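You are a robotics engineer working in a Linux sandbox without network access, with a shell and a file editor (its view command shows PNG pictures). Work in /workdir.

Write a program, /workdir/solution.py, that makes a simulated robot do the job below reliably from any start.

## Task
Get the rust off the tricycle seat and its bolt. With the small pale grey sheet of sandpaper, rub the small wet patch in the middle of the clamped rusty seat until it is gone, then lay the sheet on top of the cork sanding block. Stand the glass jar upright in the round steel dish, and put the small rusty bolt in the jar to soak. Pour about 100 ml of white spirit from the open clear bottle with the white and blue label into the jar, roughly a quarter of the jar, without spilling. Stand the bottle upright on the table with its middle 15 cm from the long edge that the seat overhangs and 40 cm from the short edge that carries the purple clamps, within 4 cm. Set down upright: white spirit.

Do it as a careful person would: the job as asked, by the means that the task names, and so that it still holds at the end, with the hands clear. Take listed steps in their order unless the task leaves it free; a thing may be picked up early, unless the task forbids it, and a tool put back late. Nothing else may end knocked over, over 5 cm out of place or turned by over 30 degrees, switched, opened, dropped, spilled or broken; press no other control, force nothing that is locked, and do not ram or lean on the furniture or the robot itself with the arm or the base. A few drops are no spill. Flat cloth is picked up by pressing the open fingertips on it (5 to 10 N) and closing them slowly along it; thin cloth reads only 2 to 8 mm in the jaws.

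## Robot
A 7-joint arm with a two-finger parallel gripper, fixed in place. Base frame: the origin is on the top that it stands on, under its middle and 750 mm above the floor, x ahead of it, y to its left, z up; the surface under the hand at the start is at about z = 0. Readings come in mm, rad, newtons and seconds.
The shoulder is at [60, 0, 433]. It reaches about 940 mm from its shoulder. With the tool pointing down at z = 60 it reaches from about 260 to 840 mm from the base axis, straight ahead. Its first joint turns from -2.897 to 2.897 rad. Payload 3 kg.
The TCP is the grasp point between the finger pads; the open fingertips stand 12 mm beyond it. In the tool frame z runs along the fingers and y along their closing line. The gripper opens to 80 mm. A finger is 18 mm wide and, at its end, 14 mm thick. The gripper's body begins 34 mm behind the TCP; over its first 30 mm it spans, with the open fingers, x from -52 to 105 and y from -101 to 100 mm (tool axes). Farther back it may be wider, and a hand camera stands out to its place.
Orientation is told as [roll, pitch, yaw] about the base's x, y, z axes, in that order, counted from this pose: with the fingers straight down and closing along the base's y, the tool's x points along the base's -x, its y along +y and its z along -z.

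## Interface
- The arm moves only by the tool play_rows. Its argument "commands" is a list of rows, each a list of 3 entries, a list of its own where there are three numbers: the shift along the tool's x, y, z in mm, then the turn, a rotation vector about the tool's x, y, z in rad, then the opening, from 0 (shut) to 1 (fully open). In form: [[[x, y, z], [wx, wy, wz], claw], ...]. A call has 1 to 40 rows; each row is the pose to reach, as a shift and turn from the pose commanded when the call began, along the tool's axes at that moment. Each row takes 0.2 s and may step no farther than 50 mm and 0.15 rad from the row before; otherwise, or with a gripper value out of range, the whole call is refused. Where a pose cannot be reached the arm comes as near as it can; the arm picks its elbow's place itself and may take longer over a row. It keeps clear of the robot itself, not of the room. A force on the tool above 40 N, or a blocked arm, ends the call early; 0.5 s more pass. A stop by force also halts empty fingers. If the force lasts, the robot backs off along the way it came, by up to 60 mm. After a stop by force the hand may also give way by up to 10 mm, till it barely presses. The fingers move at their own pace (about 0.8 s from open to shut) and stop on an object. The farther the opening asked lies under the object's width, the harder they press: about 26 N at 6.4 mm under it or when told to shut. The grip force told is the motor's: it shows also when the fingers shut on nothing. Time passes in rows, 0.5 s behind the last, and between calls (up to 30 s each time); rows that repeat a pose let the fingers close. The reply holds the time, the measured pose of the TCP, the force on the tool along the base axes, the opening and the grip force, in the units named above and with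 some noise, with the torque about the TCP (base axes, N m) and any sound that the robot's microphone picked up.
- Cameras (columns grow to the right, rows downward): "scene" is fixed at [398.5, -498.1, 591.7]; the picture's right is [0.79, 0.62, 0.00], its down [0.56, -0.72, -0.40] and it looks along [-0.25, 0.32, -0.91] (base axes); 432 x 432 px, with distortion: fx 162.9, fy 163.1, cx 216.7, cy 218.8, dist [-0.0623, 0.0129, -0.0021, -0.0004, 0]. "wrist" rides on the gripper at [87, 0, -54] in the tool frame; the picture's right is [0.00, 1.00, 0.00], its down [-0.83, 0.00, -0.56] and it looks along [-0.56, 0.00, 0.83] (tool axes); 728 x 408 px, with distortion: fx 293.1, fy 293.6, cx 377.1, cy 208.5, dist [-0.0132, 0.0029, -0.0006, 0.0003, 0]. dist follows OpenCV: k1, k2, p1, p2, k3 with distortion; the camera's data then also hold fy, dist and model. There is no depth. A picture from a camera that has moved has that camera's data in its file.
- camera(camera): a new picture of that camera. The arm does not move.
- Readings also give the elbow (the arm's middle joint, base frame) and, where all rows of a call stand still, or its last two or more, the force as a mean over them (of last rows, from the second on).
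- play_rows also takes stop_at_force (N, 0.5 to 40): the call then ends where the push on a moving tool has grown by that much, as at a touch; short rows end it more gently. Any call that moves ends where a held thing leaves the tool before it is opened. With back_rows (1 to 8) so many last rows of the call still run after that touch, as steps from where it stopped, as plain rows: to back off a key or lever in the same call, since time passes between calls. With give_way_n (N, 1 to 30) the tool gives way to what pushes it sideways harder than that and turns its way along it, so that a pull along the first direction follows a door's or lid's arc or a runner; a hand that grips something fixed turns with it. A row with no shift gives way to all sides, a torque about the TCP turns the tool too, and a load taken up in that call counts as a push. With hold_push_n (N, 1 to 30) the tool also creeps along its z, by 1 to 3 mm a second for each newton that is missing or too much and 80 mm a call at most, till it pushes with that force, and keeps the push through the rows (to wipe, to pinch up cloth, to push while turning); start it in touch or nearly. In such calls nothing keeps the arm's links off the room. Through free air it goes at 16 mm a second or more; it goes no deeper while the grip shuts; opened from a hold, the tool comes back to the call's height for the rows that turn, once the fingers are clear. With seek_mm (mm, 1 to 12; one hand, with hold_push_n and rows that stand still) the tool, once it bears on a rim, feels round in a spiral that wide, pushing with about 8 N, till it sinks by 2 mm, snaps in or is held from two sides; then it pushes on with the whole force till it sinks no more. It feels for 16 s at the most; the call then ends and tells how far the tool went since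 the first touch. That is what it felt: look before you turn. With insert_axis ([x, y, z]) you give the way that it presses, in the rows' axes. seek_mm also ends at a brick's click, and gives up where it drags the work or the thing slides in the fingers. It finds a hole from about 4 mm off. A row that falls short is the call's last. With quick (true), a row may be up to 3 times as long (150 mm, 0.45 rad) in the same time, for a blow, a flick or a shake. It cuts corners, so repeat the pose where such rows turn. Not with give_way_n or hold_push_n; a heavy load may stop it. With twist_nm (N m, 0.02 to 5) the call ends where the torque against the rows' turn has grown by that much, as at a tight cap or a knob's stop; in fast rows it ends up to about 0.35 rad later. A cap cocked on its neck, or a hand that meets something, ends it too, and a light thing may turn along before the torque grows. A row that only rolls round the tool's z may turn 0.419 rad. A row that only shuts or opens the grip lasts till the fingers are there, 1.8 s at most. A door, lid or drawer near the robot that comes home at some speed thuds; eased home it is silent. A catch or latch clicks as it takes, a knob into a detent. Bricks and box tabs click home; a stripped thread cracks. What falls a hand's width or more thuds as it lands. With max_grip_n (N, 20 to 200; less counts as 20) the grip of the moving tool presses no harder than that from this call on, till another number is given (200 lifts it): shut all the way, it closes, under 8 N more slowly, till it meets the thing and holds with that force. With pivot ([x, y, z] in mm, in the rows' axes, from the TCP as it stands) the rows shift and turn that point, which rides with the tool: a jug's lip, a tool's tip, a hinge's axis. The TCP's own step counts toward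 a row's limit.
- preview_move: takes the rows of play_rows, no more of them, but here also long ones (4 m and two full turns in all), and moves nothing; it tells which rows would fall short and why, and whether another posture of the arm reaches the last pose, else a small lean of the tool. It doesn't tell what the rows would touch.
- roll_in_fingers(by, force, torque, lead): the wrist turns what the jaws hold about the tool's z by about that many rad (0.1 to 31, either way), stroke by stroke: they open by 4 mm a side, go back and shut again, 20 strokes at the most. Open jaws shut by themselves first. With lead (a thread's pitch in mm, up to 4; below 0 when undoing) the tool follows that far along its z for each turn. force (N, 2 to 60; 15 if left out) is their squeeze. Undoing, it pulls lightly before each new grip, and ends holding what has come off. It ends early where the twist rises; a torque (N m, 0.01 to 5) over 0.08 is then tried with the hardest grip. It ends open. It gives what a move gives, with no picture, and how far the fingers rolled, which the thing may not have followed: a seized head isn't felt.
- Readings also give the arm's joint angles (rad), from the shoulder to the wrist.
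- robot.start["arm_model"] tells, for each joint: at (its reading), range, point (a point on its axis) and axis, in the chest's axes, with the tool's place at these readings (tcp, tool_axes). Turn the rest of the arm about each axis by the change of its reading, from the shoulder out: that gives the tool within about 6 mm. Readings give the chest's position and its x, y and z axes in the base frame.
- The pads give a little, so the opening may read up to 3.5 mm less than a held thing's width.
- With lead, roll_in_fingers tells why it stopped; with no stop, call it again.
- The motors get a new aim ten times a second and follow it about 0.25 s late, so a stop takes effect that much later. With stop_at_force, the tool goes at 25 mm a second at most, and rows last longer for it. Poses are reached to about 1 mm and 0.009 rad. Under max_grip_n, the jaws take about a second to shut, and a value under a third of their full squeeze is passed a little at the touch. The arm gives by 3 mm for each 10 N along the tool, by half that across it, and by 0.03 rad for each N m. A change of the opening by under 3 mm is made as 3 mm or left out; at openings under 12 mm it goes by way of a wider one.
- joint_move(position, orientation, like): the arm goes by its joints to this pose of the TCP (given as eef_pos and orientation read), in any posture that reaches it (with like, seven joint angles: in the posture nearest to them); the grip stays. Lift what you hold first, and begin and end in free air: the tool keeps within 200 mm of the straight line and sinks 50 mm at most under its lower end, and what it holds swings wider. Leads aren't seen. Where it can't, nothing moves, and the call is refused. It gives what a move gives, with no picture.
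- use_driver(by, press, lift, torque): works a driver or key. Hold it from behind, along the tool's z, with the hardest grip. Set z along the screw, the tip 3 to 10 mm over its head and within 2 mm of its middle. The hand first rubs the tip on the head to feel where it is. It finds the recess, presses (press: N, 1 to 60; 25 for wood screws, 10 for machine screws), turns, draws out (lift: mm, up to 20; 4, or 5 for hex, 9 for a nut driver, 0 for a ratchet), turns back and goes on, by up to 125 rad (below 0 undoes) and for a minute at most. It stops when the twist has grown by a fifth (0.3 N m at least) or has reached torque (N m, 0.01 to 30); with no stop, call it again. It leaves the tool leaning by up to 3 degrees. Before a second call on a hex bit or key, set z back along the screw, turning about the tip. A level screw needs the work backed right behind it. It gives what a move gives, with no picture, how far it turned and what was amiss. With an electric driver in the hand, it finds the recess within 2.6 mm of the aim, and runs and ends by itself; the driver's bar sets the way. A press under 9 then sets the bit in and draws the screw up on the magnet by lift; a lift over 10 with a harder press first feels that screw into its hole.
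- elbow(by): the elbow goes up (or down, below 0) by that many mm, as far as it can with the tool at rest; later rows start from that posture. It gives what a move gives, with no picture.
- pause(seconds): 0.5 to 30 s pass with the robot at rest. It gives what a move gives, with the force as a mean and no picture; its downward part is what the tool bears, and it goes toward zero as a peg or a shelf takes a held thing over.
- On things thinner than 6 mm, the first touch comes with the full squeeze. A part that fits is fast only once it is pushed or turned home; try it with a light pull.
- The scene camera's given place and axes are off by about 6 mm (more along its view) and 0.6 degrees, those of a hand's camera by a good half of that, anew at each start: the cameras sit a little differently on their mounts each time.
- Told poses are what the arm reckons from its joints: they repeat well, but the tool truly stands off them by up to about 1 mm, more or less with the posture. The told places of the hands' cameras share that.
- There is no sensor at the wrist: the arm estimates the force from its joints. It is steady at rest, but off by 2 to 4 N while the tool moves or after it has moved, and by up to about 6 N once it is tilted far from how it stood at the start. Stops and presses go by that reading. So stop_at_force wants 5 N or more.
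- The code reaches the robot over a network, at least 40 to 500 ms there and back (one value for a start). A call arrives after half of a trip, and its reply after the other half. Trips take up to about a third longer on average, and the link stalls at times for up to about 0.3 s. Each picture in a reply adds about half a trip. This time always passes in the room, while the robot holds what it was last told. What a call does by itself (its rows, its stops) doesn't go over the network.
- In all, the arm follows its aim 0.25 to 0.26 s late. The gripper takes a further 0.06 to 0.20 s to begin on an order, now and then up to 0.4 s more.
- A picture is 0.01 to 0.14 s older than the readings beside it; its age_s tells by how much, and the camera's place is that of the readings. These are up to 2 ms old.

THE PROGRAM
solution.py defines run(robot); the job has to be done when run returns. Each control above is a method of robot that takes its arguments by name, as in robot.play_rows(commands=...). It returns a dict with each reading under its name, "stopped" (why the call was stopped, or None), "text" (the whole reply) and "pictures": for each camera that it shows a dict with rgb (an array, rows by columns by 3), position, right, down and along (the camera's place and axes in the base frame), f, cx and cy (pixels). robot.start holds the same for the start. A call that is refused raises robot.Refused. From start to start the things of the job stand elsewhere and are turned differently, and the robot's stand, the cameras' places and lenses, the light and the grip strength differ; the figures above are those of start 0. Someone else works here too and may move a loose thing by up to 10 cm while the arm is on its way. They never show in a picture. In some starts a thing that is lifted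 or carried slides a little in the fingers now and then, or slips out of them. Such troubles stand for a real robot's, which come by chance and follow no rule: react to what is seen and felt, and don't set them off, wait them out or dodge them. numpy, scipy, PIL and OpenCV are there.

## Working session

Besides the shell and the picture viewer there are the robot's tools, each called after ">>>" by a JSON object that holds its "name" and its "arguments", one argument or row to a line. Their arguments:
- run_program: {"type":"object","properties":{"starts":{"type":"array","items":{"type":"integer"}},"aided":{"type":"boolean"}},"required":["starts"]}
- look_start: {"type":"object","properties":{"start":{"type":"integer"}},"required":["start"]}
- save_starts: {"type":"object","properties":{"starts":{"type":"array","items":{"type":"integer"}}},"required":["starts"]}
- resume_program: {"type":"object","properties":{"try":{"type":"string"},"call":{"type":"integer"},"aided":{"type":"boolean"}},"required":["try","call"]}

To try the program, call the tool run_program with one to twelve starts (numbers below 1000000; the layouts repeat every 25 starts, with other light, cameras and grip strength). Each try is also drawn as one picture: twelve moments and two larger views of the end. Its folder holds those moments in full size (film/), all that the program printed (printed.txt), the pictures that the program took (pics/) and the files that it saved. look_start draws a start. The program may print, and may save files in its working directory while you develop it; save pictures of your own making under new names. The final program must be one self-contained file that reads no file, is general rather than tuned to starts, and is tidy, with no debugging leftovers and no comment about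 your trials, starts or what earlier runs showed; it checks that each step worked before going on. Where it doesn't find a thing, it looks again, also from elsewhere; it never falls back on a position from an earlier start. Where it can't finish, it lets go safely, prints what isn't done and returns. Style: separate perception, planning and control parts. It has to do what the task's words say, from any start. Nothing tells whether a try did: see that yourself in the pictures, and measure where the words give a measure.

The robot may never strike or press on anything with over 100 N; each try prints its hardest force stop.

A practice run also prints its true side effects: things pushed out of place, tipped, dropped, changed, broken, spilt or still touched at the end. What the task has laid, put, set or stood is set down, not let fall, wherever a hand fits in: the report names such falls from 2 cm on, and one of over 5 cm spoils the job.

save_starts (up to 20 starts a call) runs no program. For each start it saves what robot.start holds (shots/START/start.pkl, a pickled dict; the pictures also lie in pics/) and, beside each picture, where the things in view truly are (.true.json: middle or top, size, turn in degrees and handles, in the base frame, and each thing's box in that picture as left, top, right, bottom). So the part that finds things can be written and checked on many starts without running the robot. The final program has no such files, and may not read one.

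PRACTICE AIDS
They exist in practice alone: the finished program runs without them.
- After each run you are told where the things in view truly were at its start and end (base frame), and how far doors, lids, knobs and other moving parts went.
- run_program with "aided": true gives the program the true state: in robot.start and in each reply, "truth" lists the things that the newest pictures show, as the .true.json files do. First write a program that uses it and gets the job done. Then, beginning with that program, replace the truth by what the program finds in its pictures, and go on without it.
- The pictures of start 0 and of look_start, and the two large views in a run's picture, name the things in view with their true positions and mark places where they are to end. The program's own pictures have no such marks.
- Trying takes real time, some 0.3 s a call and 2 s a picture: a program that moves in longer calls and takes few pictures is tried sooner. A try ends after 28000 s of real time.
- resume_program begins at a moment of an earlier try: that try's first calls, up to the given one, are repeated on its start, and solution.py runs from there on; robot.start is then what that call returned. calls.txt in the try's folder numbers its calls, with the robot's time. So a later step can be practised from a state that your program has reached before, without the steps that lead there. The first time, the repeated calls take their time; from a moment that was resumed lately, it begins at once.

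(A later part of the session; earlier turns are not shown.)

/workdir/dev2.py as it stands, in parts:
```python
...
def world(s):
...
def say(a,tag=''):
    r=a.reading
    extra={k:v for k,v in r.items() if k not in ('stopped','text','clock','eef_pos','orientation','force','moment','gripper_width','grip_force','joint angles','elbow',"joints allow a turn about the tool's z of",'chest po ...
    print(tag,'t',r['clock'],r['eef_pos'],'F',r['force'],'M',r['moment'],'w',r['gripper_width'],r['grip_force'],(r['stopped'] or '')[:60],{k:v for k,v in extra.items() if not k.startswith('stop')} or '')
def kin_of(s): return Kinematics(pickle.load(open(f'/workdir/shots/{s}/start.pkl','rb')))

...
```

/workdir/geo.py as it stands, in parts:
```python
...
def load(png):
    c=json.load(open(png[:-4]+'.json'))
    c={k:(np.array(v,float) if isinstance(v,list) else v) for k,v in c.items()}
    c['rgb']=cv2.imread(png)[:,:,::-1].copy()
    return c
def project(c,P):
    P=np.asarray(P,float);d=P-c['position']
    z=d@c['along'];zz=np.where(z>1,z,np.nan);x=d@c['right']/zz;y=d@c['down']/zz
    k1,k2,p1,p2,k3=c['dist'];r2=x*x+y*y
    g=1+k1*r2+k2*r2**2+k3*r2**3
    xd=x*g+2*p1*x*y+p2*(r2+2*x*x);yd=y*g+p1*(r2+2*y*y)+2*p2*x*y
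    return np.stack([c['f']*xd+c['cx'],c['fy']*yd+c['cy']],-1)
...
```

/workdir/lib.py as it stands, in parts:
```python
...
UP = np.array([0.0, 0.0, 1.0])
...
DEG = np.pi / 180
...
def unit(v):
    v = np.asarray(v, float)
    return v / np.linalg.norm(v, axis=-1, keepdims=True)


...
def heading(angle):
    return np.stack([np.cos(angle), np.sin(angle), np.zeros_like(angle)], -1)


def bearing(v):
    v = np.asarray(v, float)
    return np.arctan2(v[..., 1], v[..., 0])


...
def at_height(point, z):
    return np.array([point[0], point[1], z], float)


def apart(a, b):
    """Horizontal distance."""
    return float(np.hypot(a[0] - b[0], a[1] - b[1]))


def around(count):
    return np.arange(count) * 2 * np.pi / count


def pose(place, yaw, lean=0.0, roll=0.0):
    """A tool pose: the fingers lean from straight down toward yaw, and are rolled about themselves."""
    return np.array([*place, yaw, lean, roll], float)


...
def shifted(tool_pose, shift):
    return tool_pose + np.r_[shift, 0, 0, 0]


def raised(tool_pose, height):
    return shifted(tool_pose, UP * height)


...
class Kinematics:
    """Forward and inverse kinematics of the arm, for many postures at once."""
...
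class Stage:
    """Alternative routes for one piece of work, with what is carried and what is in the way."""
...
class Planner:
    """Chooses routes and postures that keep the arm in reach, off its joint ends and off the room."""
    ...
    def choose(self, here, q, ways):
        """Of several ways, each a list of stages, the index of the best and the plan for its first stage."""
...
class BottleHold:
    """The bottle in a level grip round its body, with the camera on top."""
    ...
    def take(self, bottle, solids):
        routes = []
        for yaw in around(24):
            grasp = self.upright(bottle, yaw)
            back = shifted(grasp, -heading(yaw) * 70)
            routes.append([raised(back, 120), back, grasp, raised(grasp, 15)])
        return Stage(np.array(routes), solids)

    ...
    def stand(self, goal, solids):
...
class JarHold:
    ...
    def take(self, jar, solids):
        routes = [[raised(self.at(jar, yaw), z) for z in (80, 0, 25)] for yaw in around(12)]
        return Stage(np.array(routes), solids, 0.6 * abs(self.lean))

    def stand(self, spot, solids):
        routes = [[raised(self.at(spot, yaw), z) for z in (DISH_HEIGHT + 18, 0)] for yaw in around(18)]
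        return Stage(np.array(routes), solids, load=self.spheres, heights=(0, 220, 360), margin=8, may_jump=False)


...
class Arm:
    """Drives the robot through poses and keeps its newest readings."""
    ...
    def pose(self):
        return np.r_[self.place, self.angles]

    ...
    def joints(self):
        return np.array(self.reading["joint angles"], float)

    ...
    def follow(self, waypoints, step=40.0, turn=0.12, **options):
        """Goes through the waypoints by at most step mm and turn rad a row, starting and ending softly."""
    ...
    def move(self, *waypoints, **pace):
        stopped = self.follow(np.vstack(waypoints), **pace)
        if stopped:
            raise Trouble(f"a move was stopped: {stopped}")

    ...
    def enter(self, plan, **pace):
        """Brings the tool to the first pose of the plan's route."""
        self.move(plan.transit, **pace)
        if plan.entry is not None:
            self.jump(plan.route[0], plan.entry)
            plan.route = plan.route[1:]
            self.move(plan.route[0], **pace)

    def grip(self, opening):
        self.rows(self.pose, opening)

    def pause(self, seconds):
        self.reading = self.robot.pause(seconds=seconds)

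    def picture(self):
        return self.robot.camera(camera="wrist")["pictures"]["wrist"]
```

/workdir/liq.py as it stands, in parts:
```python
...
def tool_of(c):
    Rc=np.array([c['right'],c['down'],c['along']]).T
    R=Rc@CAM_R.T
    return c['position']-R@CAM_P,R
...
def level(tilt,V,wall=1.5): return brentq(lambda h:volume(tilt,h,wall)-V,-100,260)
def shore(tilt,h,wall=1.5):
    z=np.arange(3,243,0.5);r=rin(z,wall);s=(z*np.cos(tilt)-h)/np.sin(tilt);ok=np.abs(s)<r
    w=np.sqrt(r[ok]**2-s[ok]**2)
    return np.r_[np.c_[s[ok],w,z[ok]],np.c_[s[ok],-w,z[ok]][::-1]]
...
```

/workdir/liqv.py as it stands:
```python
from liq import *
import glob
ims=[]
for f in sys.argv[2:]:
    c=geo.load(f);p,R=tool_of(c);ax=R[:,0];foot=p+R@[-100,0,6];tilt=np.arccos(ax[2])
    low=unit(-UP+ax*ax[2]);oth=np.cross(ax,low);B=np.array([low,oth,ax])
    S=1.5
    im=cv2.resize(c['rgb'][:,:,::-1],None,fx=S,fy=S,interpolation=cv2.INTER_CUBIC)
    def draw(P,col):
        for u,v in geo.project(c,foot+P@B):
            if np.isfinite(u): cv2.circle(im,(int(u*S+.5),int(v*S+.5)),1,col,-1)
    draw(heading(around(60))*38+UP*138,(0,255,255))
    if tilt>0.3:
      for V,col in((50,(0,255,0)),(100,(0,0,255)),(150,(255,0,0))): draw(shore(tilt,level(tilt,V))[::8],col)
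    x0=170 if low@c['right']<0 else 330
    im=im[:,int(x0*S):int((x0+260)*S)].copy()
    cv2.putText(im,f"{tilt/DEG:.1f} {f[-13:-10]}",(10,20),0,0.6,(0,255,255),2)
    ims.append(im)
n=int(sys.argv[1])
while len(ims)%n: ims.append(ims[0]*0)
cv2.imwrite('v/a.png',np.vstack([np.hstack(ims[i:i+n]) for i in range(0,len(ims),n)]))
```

View /workdir/v/a.png

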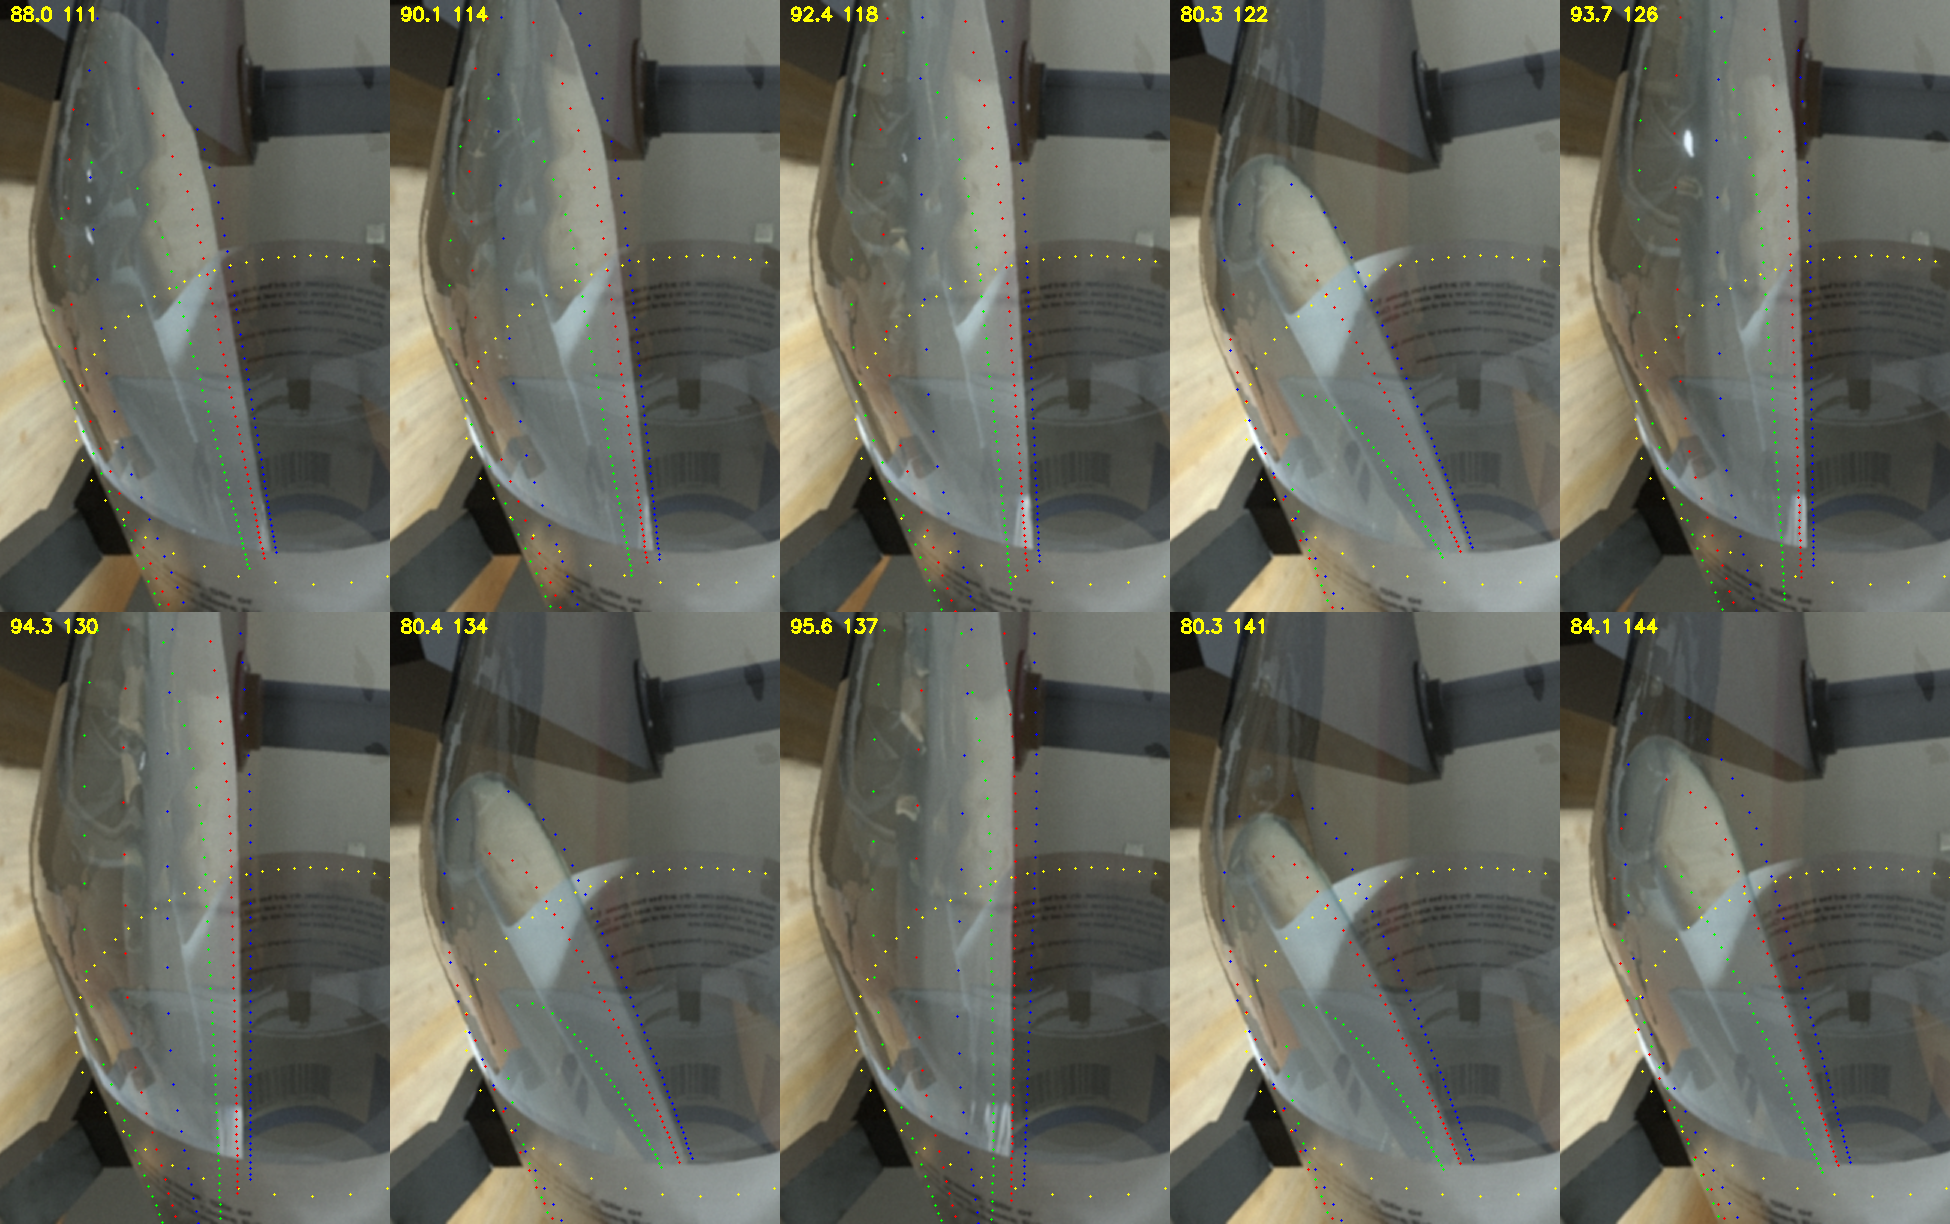

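```bash
cd /workdir
cat tab2.py; python - <<'E'
import sys;sys.path.insert(0,'/workdir')
from dev2 import *
for s in range(25):
    W,yaw,th,fx=world(s);o=W(0,0,0);B=Rotation.from_rotvec(UP*yaw).as_matrix()
    b=lambda p:tuple(np.round((np.array(p,float)-o)@B)[:2].astype(int).tolist())
    st=pickle.load(open(f'shots/{s}/start.pkl','rb'));sc=st['pictures']['scene']
    hit=np.array(sc['position'])-np.array(sc['along'])*sc['position'][2]/sc['along'][2]
    print(s,round(yaw/DEG),'base',b([0,0,0]),'tcp',b(st['eef_pos']),round(st['eef_pos'][2]),'cam',b(sc['position']),round(sc['position'][2]),'hit',b(hit),*[k[:3]+str(b(v.place)) for k,v in th.items()])
E
```

```text
import json,pickle,numpy as np
def truth(s):
    th={}
    for c in ('scene','wrist'):
        for t in json.load(open(f'shots/{s}/pics/000_{c}.true.json'))['things']:
            th.setdefault(t['name'],t)
    return th
def frame(th):
    c=np.array(th['sandpaper']['own_corners'])[:,:2]
    e=c[1]-c[0]+c[2]-c[3]
    a=np.degrees(np.arctan2(e[1],e[0]))
    yaw=np.round((a-13)/45)*45
    r=np.radians(yaw);R=np.array([[np.cos(r),-np.sin(r)],[np.sin(r),np.cos(r)]])
    o=np.array(th['sandpaper']['centre'][:2])+R@np.array([440,0])
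    return o,R,yaw,a
if __name__=='__main__':
  allth={}
  for s in range(30):
    d=pickle.load(open(f'shots/{s}/start.pkl','rb'))
    th=truth(s)
    o,R,yaw,a=frame(th)
    f=lambda p:np.round(R.T@(np.array(p[:2])-o)).astype(int).tolist()
    print(s,'yaw',yaw,round(a-yaw),'base',f([0,0]),'tbl',f(th['work table']['top']) if 'work table' in th else None,*[f"{n.split()[-1]} {f(th[n]['centre'])}{int((th[n]['yaw']-yaw)%360)}" for n in ('sanding block','glass jar','steel parts dish','rusty bolt','white spirit bottle') if n in th])
    for n,t in th.items():
        if 'centre' in t and n not in ('sanding block','glass jar','steel parts dish','rusty bolt','white spirit bottle'): allth.setdefault(n,[]).append((f(t['centre'])+[t['centre'][2]],t.get('size'),(t.get('yaw',yaw)-yaw)%360,t.get('foot_top_z')))
  for n,l in allth.items(): print(n,len(l),l[0],np.ptp([x[0] for x in l],axis=0))
0 -135 base (-320, -380) tcp (-195, 105) 399 cam (-249, 254) 592 hit (-281, -6) jar(-666, -257) dis(-258, -98) bot(-284, 175) blo(-443, 140)
1 -135 base (-170, -380) tcp (-438, -26) 363 cam (-556, -695) 594 hit (-2, 89) jar(-534, -221) dis(-318, -176) bot(-324, 141) blo(-450, 106) bol(-335, 61)
2 -90 base (30, -380) tcp (-219, 47) 379 cam (-617, -160) 752 hit (-258, -110) jar(-591, -232) dis(-343, -248) bot(-282, 92) blo(-435, 124)
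3 -45 base (-470, -380) tcp (-543, -10) 397 cam (-644, 359) 593 hit (-315, -112) jar(-630, -105) dis(-260, -202) bot(-270, 186) blo(-450, 206) bol(-420, -38)
4 -45 base (-370, -380) tcp (-563, -39) 424 cam (-547, 359) 752 hit (-506, -160) jar(-535, -131) dis(-189, -209) bot(-374, 144) blo(-260, 225) bol(-420, 49)
5 -135 base (-270, -380) tcp (-573, -76) 331 cam (33, 233) 752 hit (-145, -172) jar(-643, -29) dis(-278, -131) bot(-320, 116) blo(-463, 115)
6 -45 base (-570, -380) tcp (-734, -42) 364 cam (62, -449) 754 hit (-925, 183) jar(-627, -21) dis(-317, -158) bot(-253, 127) blo(-442, 192) bol(-485, -51)
7 -45 base (-570, -380) tcp (-269, -22) 419 cam (-639, 253) 752 hit (-365, -156) jar(-668, -28) dis(-311, -218) bot(-240, 100) blo(-300, 225)
8 -90 base (-170, -380) tcp (-242, 108) 361 cam (-668, 19) 752 hit (-307, -73) jar(-490, -217) dis(-316, -169) bot(-338, -22) blo(-457, 149) bol(-430, 58)
9 -135 base (-220, -380) tcp (-460, 42) 359 cam (-150, 255) 752 hit (-228, 18) jar(-649, -250) dis(-297, -110) bot(-243, 76) blo(-464, 95) bol(-456, -66)
10 -90 base (-570, -380) tcp (-294, 19) 378 cam (76, -159) 593 hit (-560, -28) jar(-570, -26) dis(-315, -211) bot(-236, 6) blo(-428, 206) bol(-488, 81)
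11 -135 base (-220, -380) tcp (-146, 154) 418 cam (-606, -694) 753 hit (-91, 2) jar(-543, -111) dis(-314, -147) bot(-205, 191) blo(-433, 180) bol(-333, -23)
12 -90 base (-370, -380) tcp (-741, -23) 438 cam (-1016, -158) 594 hit (-235, 209) jar(-645, -273) dis(-167, -212) bot(-207, 118) blo(-426, 90) bol(-399, -118)
13 -135 base (-170, -380) tcp (-338, 75) 374 cam (-663, -802) 753 hit (-273, -276) jar(-603, -185) dis(-411, -243) bot(-267, 228) blo(-419, 222) bol(-500, -135)
14 -135 base (-270, -380) tcp (-176, 152) 384 cam (-776, -574) 593 hit (-250, -26) jar(-596, -308) dis(-267, -144) bot(-288, 81) blo(-444, 211) bol(-440, -54)
15 -90 base (-70, -380) tcp (-334, 48) 377 cam (-716, 20) 593 hit (-223, 16) jar(-351, -227) dis(-266, -61) bot(-294, 160) blo(-443, 120)
16 -90 base (-170, -380) tcp (-645, -91) 425 cam (-816, 19) 593 hit (-286, -88) jar(-652, -187) dis(-453, -190) bot(-282, 199) blo(-446, 203) bol(-484, 58)
17 -135 base (-320, -380) tcp (-252, 61) 410 cam (103, 112) 592 hit (-90, -239) jar(-535, -91) dis(-269, -123) bot(-279, 131) blo(-453, 140) bol(-380, 42)
18 -90 base (-170, -380) tcp (-527, -51) 372 cam (-816, -159) 593 hit (-280, -50) jar(-600, -113) dis(-339, -193) bot(-280, 153) blo(-429, 228) bol(-378, -57)
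19 -90 base (-170, -380) tcp (-538, -33) 401 cam (-816, -160) 593 hit (-229, -105) jar(-470, -274) dis(-273, -68) bot(-243, 130) blo(-429, 121)
20 -135 base (-270, -380) tcp (-239, -6) 430 cam (33, 232) 593 hit (-214, -363) jar(-646, -223) dis(-306, -147) bot(-253, 221) blo(-418, 105) bol(-478, -119)
21 -45 base (-570, -380) tcp (-140, -117) 433 cam (-764, 128) 593 hit (-75, -6) jar(-428, -95) dis(-198, -246) bot(-215, 182) blo(-443, 122)
22 -90 base (-170, -380) tcp (-347, 76) 428 cam (-817, -158) 752 hit (-279, 167) jar(-591, -246) dis(-420, -183) bot(-242, 211) blo(-461, 218)
23 -135 base (-270, -380) tcp (-373, 39) 405 cam (153, 113) 752 hit (-144, -186) jar(-516, -108) dis(-316, -140) bot(-229, 35) blo(-409, 180) bol(-496, -15)
24 -180 base (-220, -380) tcp (-412, 78) 368 cam (-618, 267) 592 hit (-416, -132) jar(-670, -288) dis(-270, -31) bot(-278, 154) blo(-424, 124)
```

```bash
cd /workdir && cat > dev3.py <<'E'
from dev2 import *
import json,warnings
warnings.filterwarnings('ignore')
def start_no(): return int(os.getcwd().split('start')[-1])
class Rig:
    def __init__(s,robot):
        s.robot=robot;s.S=start_no();s.a=Arm(robot);s.W,s.yaw,s.things,s.fixed=world(s.S)
        s.kin=kin_of(s.S%25) if 'arm_model' not in robot.start else Kinematics(robot.start);s.P=Planner(s.kin);s.log=[]
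    def others(s,*n): return [v for k,v in s.things.items() if k not in n]+s.fixed
    def go(s,ways):
        w,p=s.P.choose(s.a.pose,s.a.joints,ways);s.a.enter(p);return w,p
    def pic(s,tag):
        r=s.robot.camera(camera='wrist');c=dict(r['pictures']['wrist']);c['tag']=tag;c['tcp']=s.a.place;c['axes']=s.a.axes;c['truth']=r.get('truth');c['width']=s.a.width
        s.log.append(c);pickle.dump(s.log,open('log.pkl','wb'));return c
    def panorama(s):
        a=s.a;q7=a.joints[6];y0=a.angles[0]
        goals=np.array([-135,-45,45,135])*DEG
        if q7>0: goals=goals[::-1]
        for g in goals:
            a.move(np.r_[a.place,y0+(g-q7),0,0],turn=0.3);s.pic('pan')
    def stations(s,C):
        hub=s.kin.shoulder;b=bearing(C-hub)
        for ang in b+np.array([45,135,225,315])*DEG:
            p=C-heading(ang)*200;r=apart(p,hub);p=at_height(hub,0)+heading(bearing(p-hub))*np.clip(r,350,700)
            y=bearing(C-p)
            s.go([[Stage(np.array([[pose(at_height(p,400),y)]]),s.others(),heights=(0,))]]);s.pic('sta')
E
cat > solution.py <<'E'
import sys;sys.path.insert(0,'/workdir')
from dev3 import *
def run(robot):
    g=Rig(robot);a=g.a
    g.panorama();print(a.joints)
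    g.stations(g.W(-440,-20,0))
    h=BottleHold();goal=g.W(-320,120,0);b=g.things['bottle'].place
    w=[h.take(b,g.others('bottle')),h.stand(goal,g.others('bottle'))]
    _,p=g.go([w]);r=p.route[-4:];g.pic('bhigh')
    a.move(r[1]);c=g.pic('bback')
    t=[x for x in c['truth'] if 'bottle' in x['name']]
    if t and apart(t[0]['centre'],b)>5: print('moved',t,b);return
    a.move(r[2],step=15);g.pic('bopen');a.grip(0);say(a,'grip');g.pic('bshut')
    up=raised(r[2],200);a.move(up,step=25)
    side=-1 if a.joints[6]>0 else 1
    for t in (0,50,65,72,78,82):
        a.move(up+[0,0,0,0,0,side*t*DEG],turn=0.1);a.pause(1.5);g.pic(f'tilt{t}')
    a.move(up);say(a,'up')
    _,p=g.go([w[1:]])
    print(a.follow([raised(p.route[-1],-5)],step=3,stop_at_force=5));say(a,'down')
    a.grip(80);a.move(shifted(a.pose,-heading(a.angles[0])*70),step=15);g.pic('bdone')
E
```

```text
(no output)
```

>>> {"name": "run_program", "arguments": {
  "starts": [0,1,3,6],
  "aided": true
}}

```text
start 0: the program ran to its end; ended at 77 s after 57 calls; force stops 0; side effects: none; picture: runs/029_start0/film.png
truly, at the start (base frame, mm): sandpaper middle [354.0, -184.0, 1.0], its own corners [[360.0, -138.0, 0.0], [315.0, -209.0, 0.0], [347.0, -230.0, 0.0], [392.0, -158.0, 0.0]], 100% lying open; sanding block middle [455.0, -281.0, 15.0], turned -117.0 degrees; glass jar middle [332.0, 158.0, 50.0], turned -11.0 degrees; steel parts dish middle [156.0, -243.0, 21.0], turned 32.0 degrees; white spirit bottle middle [367.0, -418.0, 122.0], turned 123.0 degrees; work table top [42.0, -495.0, 0.0], turned -135.0 degrees; lamp head middle [194.0, -535.0, 218.0], turned to 0.0 degrees (shut -30.0, open 30.0); lamp button middle [207.0, -523.0, 145.0], slid to -0.0 (shut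 0.0, open 4.0); cordless drill middle [44.0, -423.0, 146.0], turned -135.0 degrees; work lamp middle [189.0, -540.0, 142.0], turned 43.0 degrees; grey primer can cap middle [165.0, -667.0, 186.0], turned -125.0 degrees; red paint can cap middle [107.0, -730.0, 186.0], turned -150.0 degrees; battery pack middle [189.0, -540.0, 28.0], turned 43.0 degrees; grey primer spray can middle [165.0, -667.0, 90.0], turned -125.0 degrees; battery pack middle [64.0, -403.0, 28.0], turned -135.0 degrees
truly, at the end (base frame, mm): sandpaper middle [354.0, -184.0, 1.0], its own corners [[360.0, -138.0, 0.0], [315.0, -209.0, 0.0], [347.0, -230.0, 0.0], [392.0, -158.0, 0.0]], 100% lying open; sanding block middle [455.0, -281.0, 15.0], turned -117.0 degrees; glass jar middle [332.0, 158.0, 50.0], turned -11.0 degrees; steel parts dish middle [156.0, -243.0, 21.0], turned 32.0 degrees; rusty bolt middle [69.0, -160.0, 15.0], turned 94.0 degrees; white spirit bottle middle [355.0, -354.0, 122.0], turned 122.0 degrees; work table top [42.0, -495.0, 0.0], turned -135.0 degrees; tricycle seat middle [632.0, -208.0, 8.0], turned -135.0 degrees; lamp button middle [207.0, -523.0, 145.0], slid to -0.0 (shut 0.0, open 4.0); work lamp middle [189.0, -540.0, 142.0], turned 43.0 degrees; battery pack middle [189.0, -540.0, 28.0], turned 43.0 degrees; lamp head middle [194.0, -535.0, 218.0], turned to 0.0 degrees (shut -30.0, open 30.0); battery pack middle [64.0, -403.0, 28.0], turned -135.0 degrees; cordless drill reversing slider middle [59.0, -412.0, 158.0], slid to 0.0 (shut 0.0, open 6.0); cordless drill middle [44.0, -423.0, 146.0], turned -135.0 degrees; cordless drill gear slider middle [51.0, -416.0, 238.0], slid to 0.0 (shut 0.0, open 14.0)
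truly, parts that move: lamp head turns from -30 (shut) to 30 (open) degrees: 0 at the start, 0 to 0 on the way, 0 at the end; lamp button slides from 0 (shut) to 4 (open) mm: -0 at the start, -0 to -0 on the way, -0 at the end; cordless drill gear slider slides from 0 (shut) to 14 (open) mm: 0 at the start, 0 to 0 on the way, 0 at the end; cordless drill reversing slider slides from 0 (shut) to 6 (open) mm: 0 at the start, 0 to 0 on the way, 0 at the end; cordless drill wire brush turns from 0 (shut) to 360 (open) degrees: 0 at the start, 0 to 0 on the way, 0 at the end; cordless drill trigger slides from 0 (shut) to 9 (open) mm: -0 at the start, -0 to -0 on the way, -0 at the end
[ 0.69 -1.72 -1.1   2.23 -1.4   2.04 -3.64]
grip t 41.6 [372.6, -416.6, 100.0] F [0.9, 1.2, -1.6] M [0.22, -0.08, -0.36] w 69.3 24.9  
up t 68.7 [373.2, -416.1, 299.9] F [0.6, 0.9, -1.2] M [0.38, -0.21, -0.44] w 69.3 25.4  
stopped in row 10: the force on the tool changed by as much as was asked; the commanded pose now lies on the row's line, as far along as the tool got
down t 73.4 [360.0, -352.1, 100.3] F [1.2, 1.0, 0.4] M [0.3, -0.26, -0.33] w 69.3 25.5 stopped in row 10: the force on the tool changed by as much

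start 1: the program ran to its end; ended at 93 s after 54 calls; force stops 0; side effects: none; picture: runs/029_start1/film.png
truly, at the start (base frame, mm): sandpaper middle [460.0, -78.0, 1.0], its own corners [[466.0, -32.0, 0.0], [421.0, -103.0, 0.0], [454.0, -123.0, 0.0], [498.0, -52.0, 0.0]], 100% lying open; sanding block middle [542.0, -146.0, 15.0], turned 105.0 degrees; glass jar middle [370.0, 145.0, 50.0], turned -171.0 degrees; steel parts dish middle [249.0, -40.0, 21.0], turned -48.0 degrees; rusty bolt middle [429.0, -195.0, 15.0], turned -118.0 degrees; white spirit bottle middle [478.0, -260.0, 122.0], turned 165.0 degrees; lamp head middle [300.0, -429.0, 218.0], turned to 0.0 degrees (shut -30.0, open 30.0); cordless drill middle [150.0, -316.0, 146.0], turned -135.0 degrees
truly, at the end (base frame, mm): sanding block middle [542.0, -146.0, 15.0], turned 105.0 degrees; glass jar middle [370.0, 145.0, 50.0], turned -171.0 degrees; steel parts dish middle [249.0, -40.0, 21.0], turned -48.0 degrees; rusty bolt middle [429.0, -195.0, 15.0], turned -118.0 degrees; white spirit bottle middle [479.0, -244.0, 122.0], turned 173.0 degrees; lamp button middle [313.0, -417.0, 145.0], slid to -0.0 (shut 0.0, open 4.0); work lamp middle [295.0, -433.0, 142.0], turned 43.0 degrees; battery pack middle [295.0, -433.0, 28.0], turned 43.0 degrees; lamp head middle [300.0, -429.0, 218.0], turned to 0.0 degrees (shut -30.0, open 30.0); battery pack middle [170.0, -297.0, 28.0], turned -135.0 degrees; tricycle seat middle [738.0, -102.0, 8.0], turned -135.0 degrees; cordless drill middle [150.0, -316.0, 146.0], turned -135.0 degrees; side bar clamp middle [715.0, 55.0, -112.0], turned -122.0 degrees; wing nut middle [193.0, -450.0, 28.0], turned -135.0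 degrees; side clamp release lever middle [736.0, 88.0, -40.0], turned to -0.0 degrees (shut 0.0, open 12.0); side clamp jaw middle [733.0, 84.0, -72.0], slid to 45.6 (shut 0.0, open 195.0)
truly, parts that move: lamp head turns from -30 (shut) to 30 (open) degrees: 0 at the start, 0 to 0 on the way, 0 at the end; cordless drill gear slider slides from 0 (shut) to 14 (open) mm: 0 at the start, 0 to 0 on the way, 0 at the end; lamp button slides from 0 (shut) to 4 (open) mm: -0 at the start, -0 to -0 on the way, -0 at the end; cordless drill reversing slider slides from 0 (shut) to 6 (open) mm: 0 at the start, 0 to 0 on the way, 0 at the end; side clamp release lever turns from 0 (shut) to 12 (open) degrees: -0 at the start, -0 to -0 on the way, -0 at the end; side clamp jaw slides from 0 (shut) to 195 (open) mm: 45.6 at the start, 45.6 to 45.6 on the way, 45.6 at the end
[ 0.27 -0.44 -0.43  2.68 -0.24  0.89 -2.49]
grip t 51.5 [477.1, -254.2, 99.9] F [-3.3, 1.6, -1.3] M [0.13, 0.0, 0.21] w 67.9 39.9  
up t 84.6 [477.1, -254.5, 299.5] F [-2.8, 0.1, -2.2] M [0.33, 0.04, 0.17] w 67.8 38.9  
stopped in row 9: the force on the tool changed by as much as was asked; the commanded pose now lies on the row's line, as far along as the tool got
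down t 89.4 [476.2, -242.5, 102.1] F [-2.7, 0.0, -0.2] M [0.29, 0.02, 0.21] w 67.6 38.3 stopped in row 9: the force on the tool changed by as much a

start 3: the program ran to its end; ended at 109 s after 56 calls; force stops 0; side effects: none; picture: runs/029_start3/film.png
truly, at the start (base frame, mm): sandpaper middle [290.0, 248.0, 1.0], its own corners [[244.0, 254.0, 0.0], [315.0, 209.0, 0.0], [336.0, 241.0, 0.0], [264.0, 286.0, 0.0]], 100% lying open; sanding block middle [429.0, 401.0, 15.0], turned -45.0 degrees; glass jar middle [81.0, 308.0, 50.0], turned -64.0 degrees; steel parts dish middle [275.0, -22.0, 21.0], turned -160.0 degrees; rusty bolt middle [277.0, 207.0, 15.0], turned -156.0 degrees; white spirit bottle middle [542.0, 259.0, 122.0], turned 12.0 degrees; work table top [601.0, -63.0, 0.0], turned -45.0 degrees
truly, at the end (base frame, mm): sanding block middle [429.0, 401.0, 15.0], turned -45.0 degrees; glass jar middle [69.0, 309.0, 50.0], turned -62.0 degrees; steel parts dish middle [275.0, -22.0, 21.0], turned -160.0 degrees; white spirit bottle middle [459.0, 247.0, 122.0], turned 13.0 degrees; work table top [601.0, -63.0, 0.0], turned -45.0 degrees; lamp button middle [629.0, 101.0, 145.0], slid to -0.0 (shut 0.0, open 4.0); tricycle seat middle [314.0, 526.0, 8.0], turned -45.0 degrees; work lamp middle [646.0, 83.0, 142.0], turned 133.0 degrees; battery pack middle [646.0, 83.0, 28.0], turned 133.0 degrees; lamp head middle [641.0, 88.0, 218.0], turned to 0.0 degrees (shut -30.0, open 30.0); battery pack middle [509.0, -42.0, 28.0], turned -45.0 degrees; cordless drill reversing slider middle [518.0, -46.0, 158.0], slid to 0.0 (shut 0.0, open 6.0); cordless drill middle [529.0, -62.0, 146.0], turned -45.0 degrees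; side bar clamp middle [157.0, 503.0, -112.0], turned -32.0 degrees; side clamp release lever middle [124.0, 524.0, -40.0], turned to -0.0 degrees (shut 0.0, open 12.0); corner bar clamp middle [268.0, 623.0, -112.0], turned -43.0 degrees
truly, parts that move: lamp head turns from -30 (shut) to 30 (open) degrees: 0 at the start, 0 to 0 on the way, 0 at the end; lamp button slides from 0 (shut) to 4 (open) mm: -0 at the start, -0 to -0 on the way, -0 at the end; cordless drill wire brush turns from 0 (shut) to 360 (open) degrees: 0 at the start, 0 to 0 on the way, 0 at the end; cordless drill gear slider slides from 0 (shut) to 14 (open) mm: 0 at the start, 0 to 0 on the way, 0 at the end; cordless drill reversing slider slides from 0 (shut) to 6 (open) mm: 0 at the start, 0 to 0 on the way, 0 at the end; cordless drill trigger slides from 0 (shut) to 9 (open) mm: -0 at the start, -0 to -0 on the way, -0 at the end; side clamp release lever turns from 0 (shut) to 12 (open) degrees: -0 at the start, -0 to -0 on the way, -0 at the end
[ 0.23 -0.87  0.84  2.69  0.65  1.21  2.07]
grip t 60.0 [536.3, 260.7, 99.4] F [1.5, -3.2, -0.3] M [-0.4, -0.4, 0.42] w 71.0 27.1  
up t 98.3 [536.6, 261.0, 300.1] F [1.7, -1.1, -2.5] M [-0.29, -0.48, 0.05] w 71.0 27.6  
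stopped in row 10: the force on the tool changed by as much as was asked; the commanded pose now lies on the row's line, as far along as the tool got
down t 104.0 [453.9, 249.2, 99.9] F [1.4, -2.6, 2.4] M [-0.25, -0.03, 0.31] w 71.0 27.0 stopped in row 10: the force on the tool changed by as much

start 6: the program ran to its end; ended at 102 s after 57 calls; force stops 0; side effects: none; picture: runs/029_start6/film.png
truly, at the start (base frame, mm): sandpaper middle [361.0, 177.0, 1.0], its own corners [[315.0, 183.0, 0.0], [386.0, 139.0, 0.0], [406.0, 171.0, 0.0], [335.0, 215.0, 0.0]], 100% lying open; sanding block middle [495.0, 314.0, 15.0], turned -16.0 degrees; glass jar middle [214.0, 295.0, 50.0], turned 172.0 degrees; steel parts dish middle [336.0, -22.0, 21.0], turned -43.0 degrees; rusty bolt middle [293.0, 173.0, 15.0], turned 149.0 degrees; white spirit bottle middle [583.0, 135.0, 122.0], turned -27.0 degrees; work table top [672.0, -134.0, 0.0], turned -45.0 degrees; side bar clamp middle [228.0, 433.0, -112.0], turned -32.0 degrees; side clamp release lever middle [194.0, 453.0, -40.0], turned to -0.0 degrees (shut 0.0, open 12.0)
truly, at the end (base frame, mm): sandpaper middle [361.0, 177.0, 1.0], its own corners [[315.0, 183.0, 0.0], [386.0, 139.0, 0.0], [406.0, 171.0, 0.0], [335.0, 215.0, 0.0]], 100% lying open; sanding block middle [495.0, 314.0, 15.0], turned -16.0 degrees; glass jar middle [214.0, 295.0, 50.0], turned 172.0 degrees; steel parts dish middle [336.0, -22.0, 21.0], turned -43.0 degrees; rusty bolt middle [293.0, 173.0, 15.0], turned 149.0 degrees; white spirit bottle middle [531.0, 177.0, 122.0], turned -27.0 degrees; work table top [672.0, -134.0, 0.0], turned -45.0 degrees; tricycle seat middle [385.0, 455.0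, 8.0], turned -45.0 degrees; lamp button middle [700.0, 30.0, 145.0], slid to -0.0 (shut 0.0, open 4.0); work lamp middle [716.0, 12.0, 142.0], turned 133.0 degrees; battery pack middle [716.0, 12.0, 28.0], turned 133.0 degrees; lamp head middle [712.0, 17.0, 218.0], turned to 0.0 degrees (shut -30.0, open 30.0); battery pack middle [580.0, -113.0, 28.0], turned -45.0 degrees; cordless drill reversing slider middle [588.0, -117.0, 158.0], slid to 0.0 (shut 0.0, open 6.0); side bar clamp middle [228.0, 433.0, -112.0], turned -32.0 degrees; corner bar clamp middle [339.0, 552.0, -112.0], turned -43.0 degrees
truly, parts that move: side clamp release lever turns from 0 (shut) to 12 (open) degrees: -0 at the start, -0 to -0 on the way, -0 at the end; cordless drill gear slider slides from 0 (shut) to 14 (open) mm: 0 at the start, 0 to 0 on the way, 0 at the end; cordless drill reversing slider slides from 0 (shut) to 6 (open) mm: 0 at the start, 0 to 0 on the way, 0 at the end; lamp head turns from -30 (shut) to 30 (open) degrees: 0 at the start, 0 to 0 on the way, 0 at the end; cordless drill wire brush turns from 0 (shut) to 360 (open) degrees: 0 at the start, 0 to 0 on the way, 0 at the end; lamp button slides from 0 (shut) to 4 (open) mm: -0 at the start, -0 to -0 on the way, -0 at the end; cordless drill trigger slides from 0 (shut) to 9 (open) mm: -0 at the start, -0 to -0 on the way, -0 at the end
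[ 0.43 -0.81  0.95  2.7   0.72  1.11  2.07]
grip t 54.2 [582.8, 140.6, 99.7] F [-1.4, 3.9, -5.1] M [-0.48, 0.3, -0.14] w 71.6 19.7  
up t 91.4 [583.0, 140.7, 300.6] F [-2.4, 3.3, -3.8] M [-0.24, 0.32, 0.12] w 71.6 20.5  
stopped in row 10: the force on the tool changed by as much as was asked; the commanded pose now lies on the row's line, as far along as the tool got
down t 97.0 [530.9, 183.0, 99.7] F [-3.1, 3.4, -2.0] M [-0.35, 0.25, 0.07] w 71.6 19.7 stopped in row 10: the force on the tool changed by as much
```

```bash
cd /workdir
cat > lg.py <<'E'
import pickle,sys,cv2,numpy as np,glob
def log(r): return pickle.load(open(glob.glob(f'/workdir/runs/{r}')[0]+'/log.pkl','rb'))
def sheet(ims,n,out='v/a.png',scale=1):
    ims=[cv2.resize(i,None,fx=scale,fy=scale,interpolation=cv2.INTER_AREA if scale<1 else cv2.INTER_CUBIC) for i in ims]
    ims=[i if i.ndim==3 else np.dstack([i]*3) for i in ims]
    h=max(i.shape[0] for i in ims);w=max(i.shape[1] for i in ims)
    ims=[np.pad(i,((0,h-i.shape[0]),(0,w-i.shape[1]),(0,0))) for i in ims]
    while len(ims)%n: ims.append(ims[0]*0)
    cv2.imwrite('/workdir/'+out,np.vstack([np.hstack(ims[i:i+n]) for i in range(0,len(ims),n)])[:,:,::-1])
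def label(im,t,s=0.6):
    im=np.ascontiguousarray(im).copy();cv2.putText(im,str(t),(5,int(30*s)),0,s,(255,255,0),2);return im
if __name__=='__main__':
    n,scale,tags=int(sys.argv[1]),float(sys.argv[2]),sys.argv[3].split(',')
    sheet([label(c['rgb'],f"{r[-7:]} {k} {c['tag']}") for r in sys.argv[4:] for k,c in enumerate(log(r)) if c['tag'] in tags],n,scale=scale)
E
python -c "
from dev2 import *
k=kin_of(0);print(k.low,k.high)"; python lg.py 4 0.62 pan,sta 029_start0 029_start3
```

```text
[-2.86 -1.73 -2.86  0.1  -2.86 -0.58 -3.65] [2.86 1.73 2.86 3.04 2.86 3.12 2.08]
```

View /workdir/v/a.png

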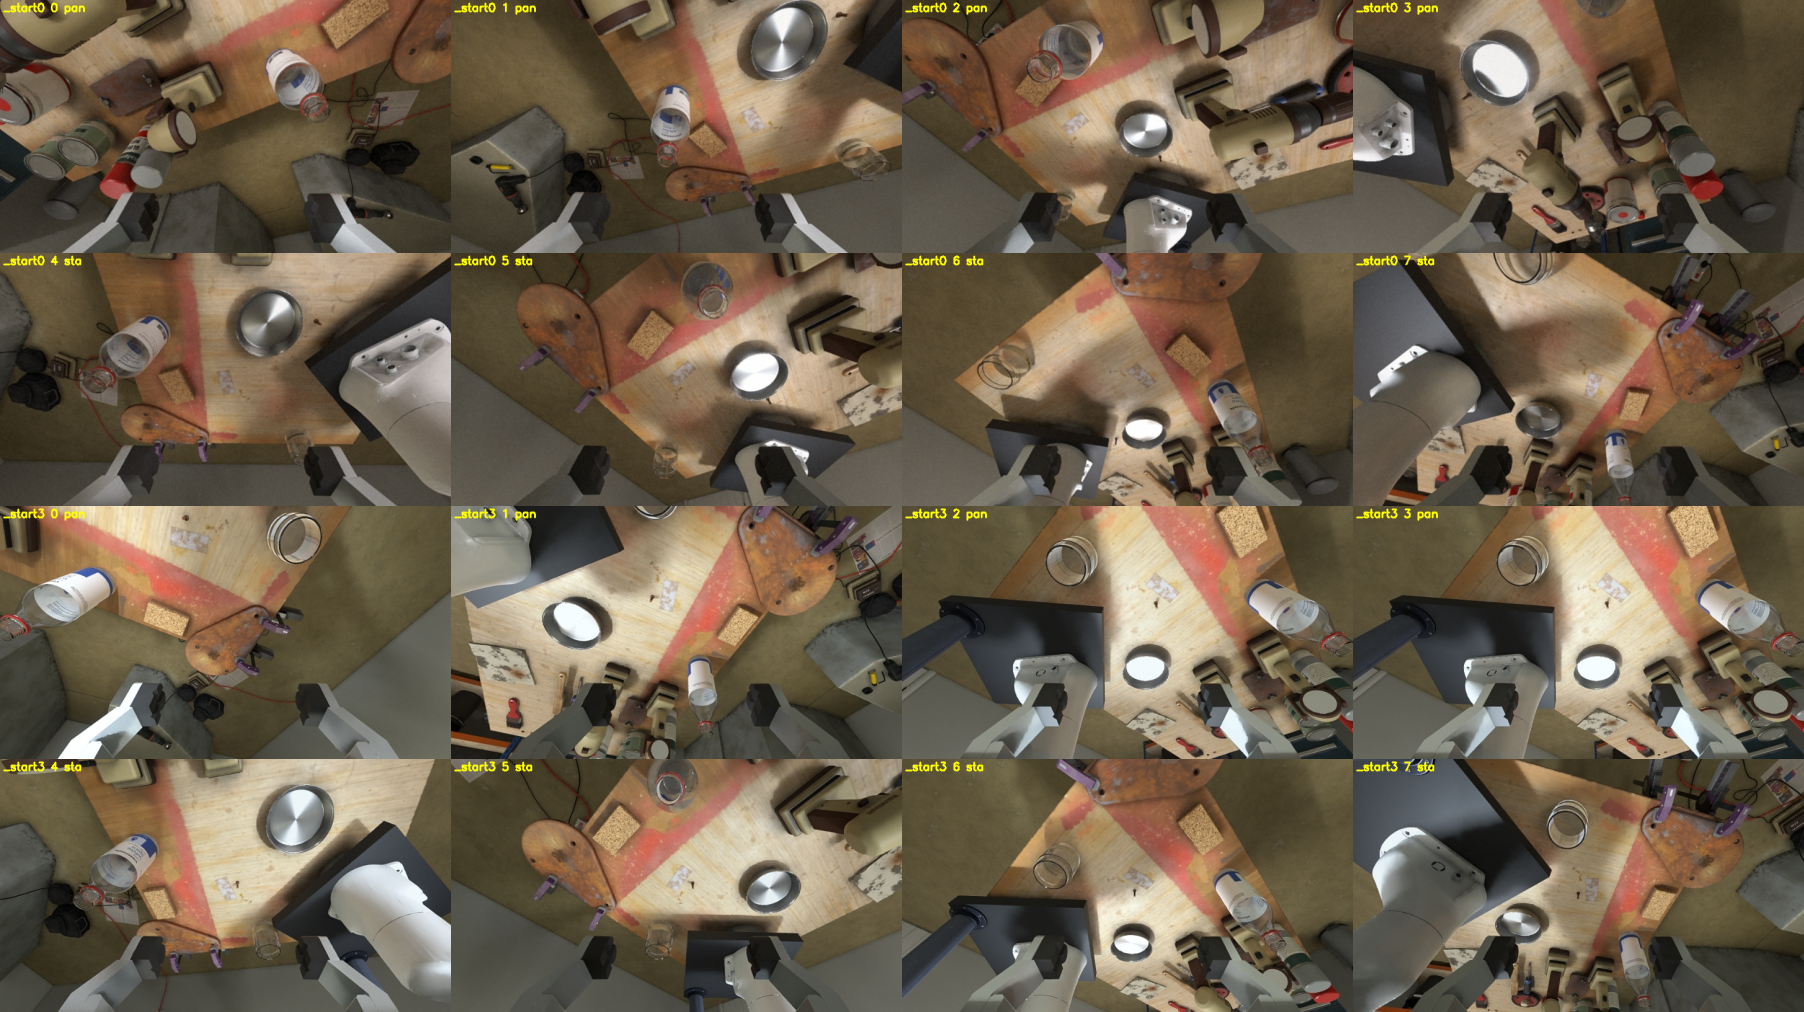

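```bash
cd /workdir && cat > liqv.py <<'E'
from liq import *
from lg import *
def view(c,S=1.0,vols=((100,(255,0,0)),(150,(0,0,255)),(200,(0,255,0)))):
    p,R=tool_of(c);ax=R[:,0];foot=p+R@[-100,0,6];tilt=np.arccos(ax[2])
    low=unit(-UP+ax*ax[2]);oth=np.cross(ax,low);B=np.array([low,oth,ax])
    im=cv2.resize(c['rgb'],None,fx=S,fy=S,interpolation=cv2.INTER_CUBIC)
    def draw(P,col):
        for u,v in geo.project(c,foot+P@B):
            if np.isfinite(u): cv2.circle(im,(int(u*S+.5),int(v*S+.5)),1,col,-1)
    draw(heading(around(60))*38+UP*138,(255,255,0))
    if tilt>0.3:
      for V,col in vols: draw(shore(tilt,level(tilt,V))[::12],col)
    return label(im[:,int(180*S):int(580*S)],f"{tilt/DEG:.1f}")
if __name__=='__main__':
    tags=sys.argv[2].split(',')
    sheet([view(c) for r in sys.argv[3:] for c in log(r) if c['tag'] in tags],int(sys.argv[1]))
E
python liqv.py 5 tilt0,tilt50,tilt72,tilt78,tilt82 029_start{0,1,3,6}
```

```text
/workdir/liqv.py:4: RuntimeWarning: invalid value encountered in arccos
  p,R=tool_of(c);ax=R[:,0];foot=p+R@[-100,0,6];tilt=np.arccos(ax[2])
```

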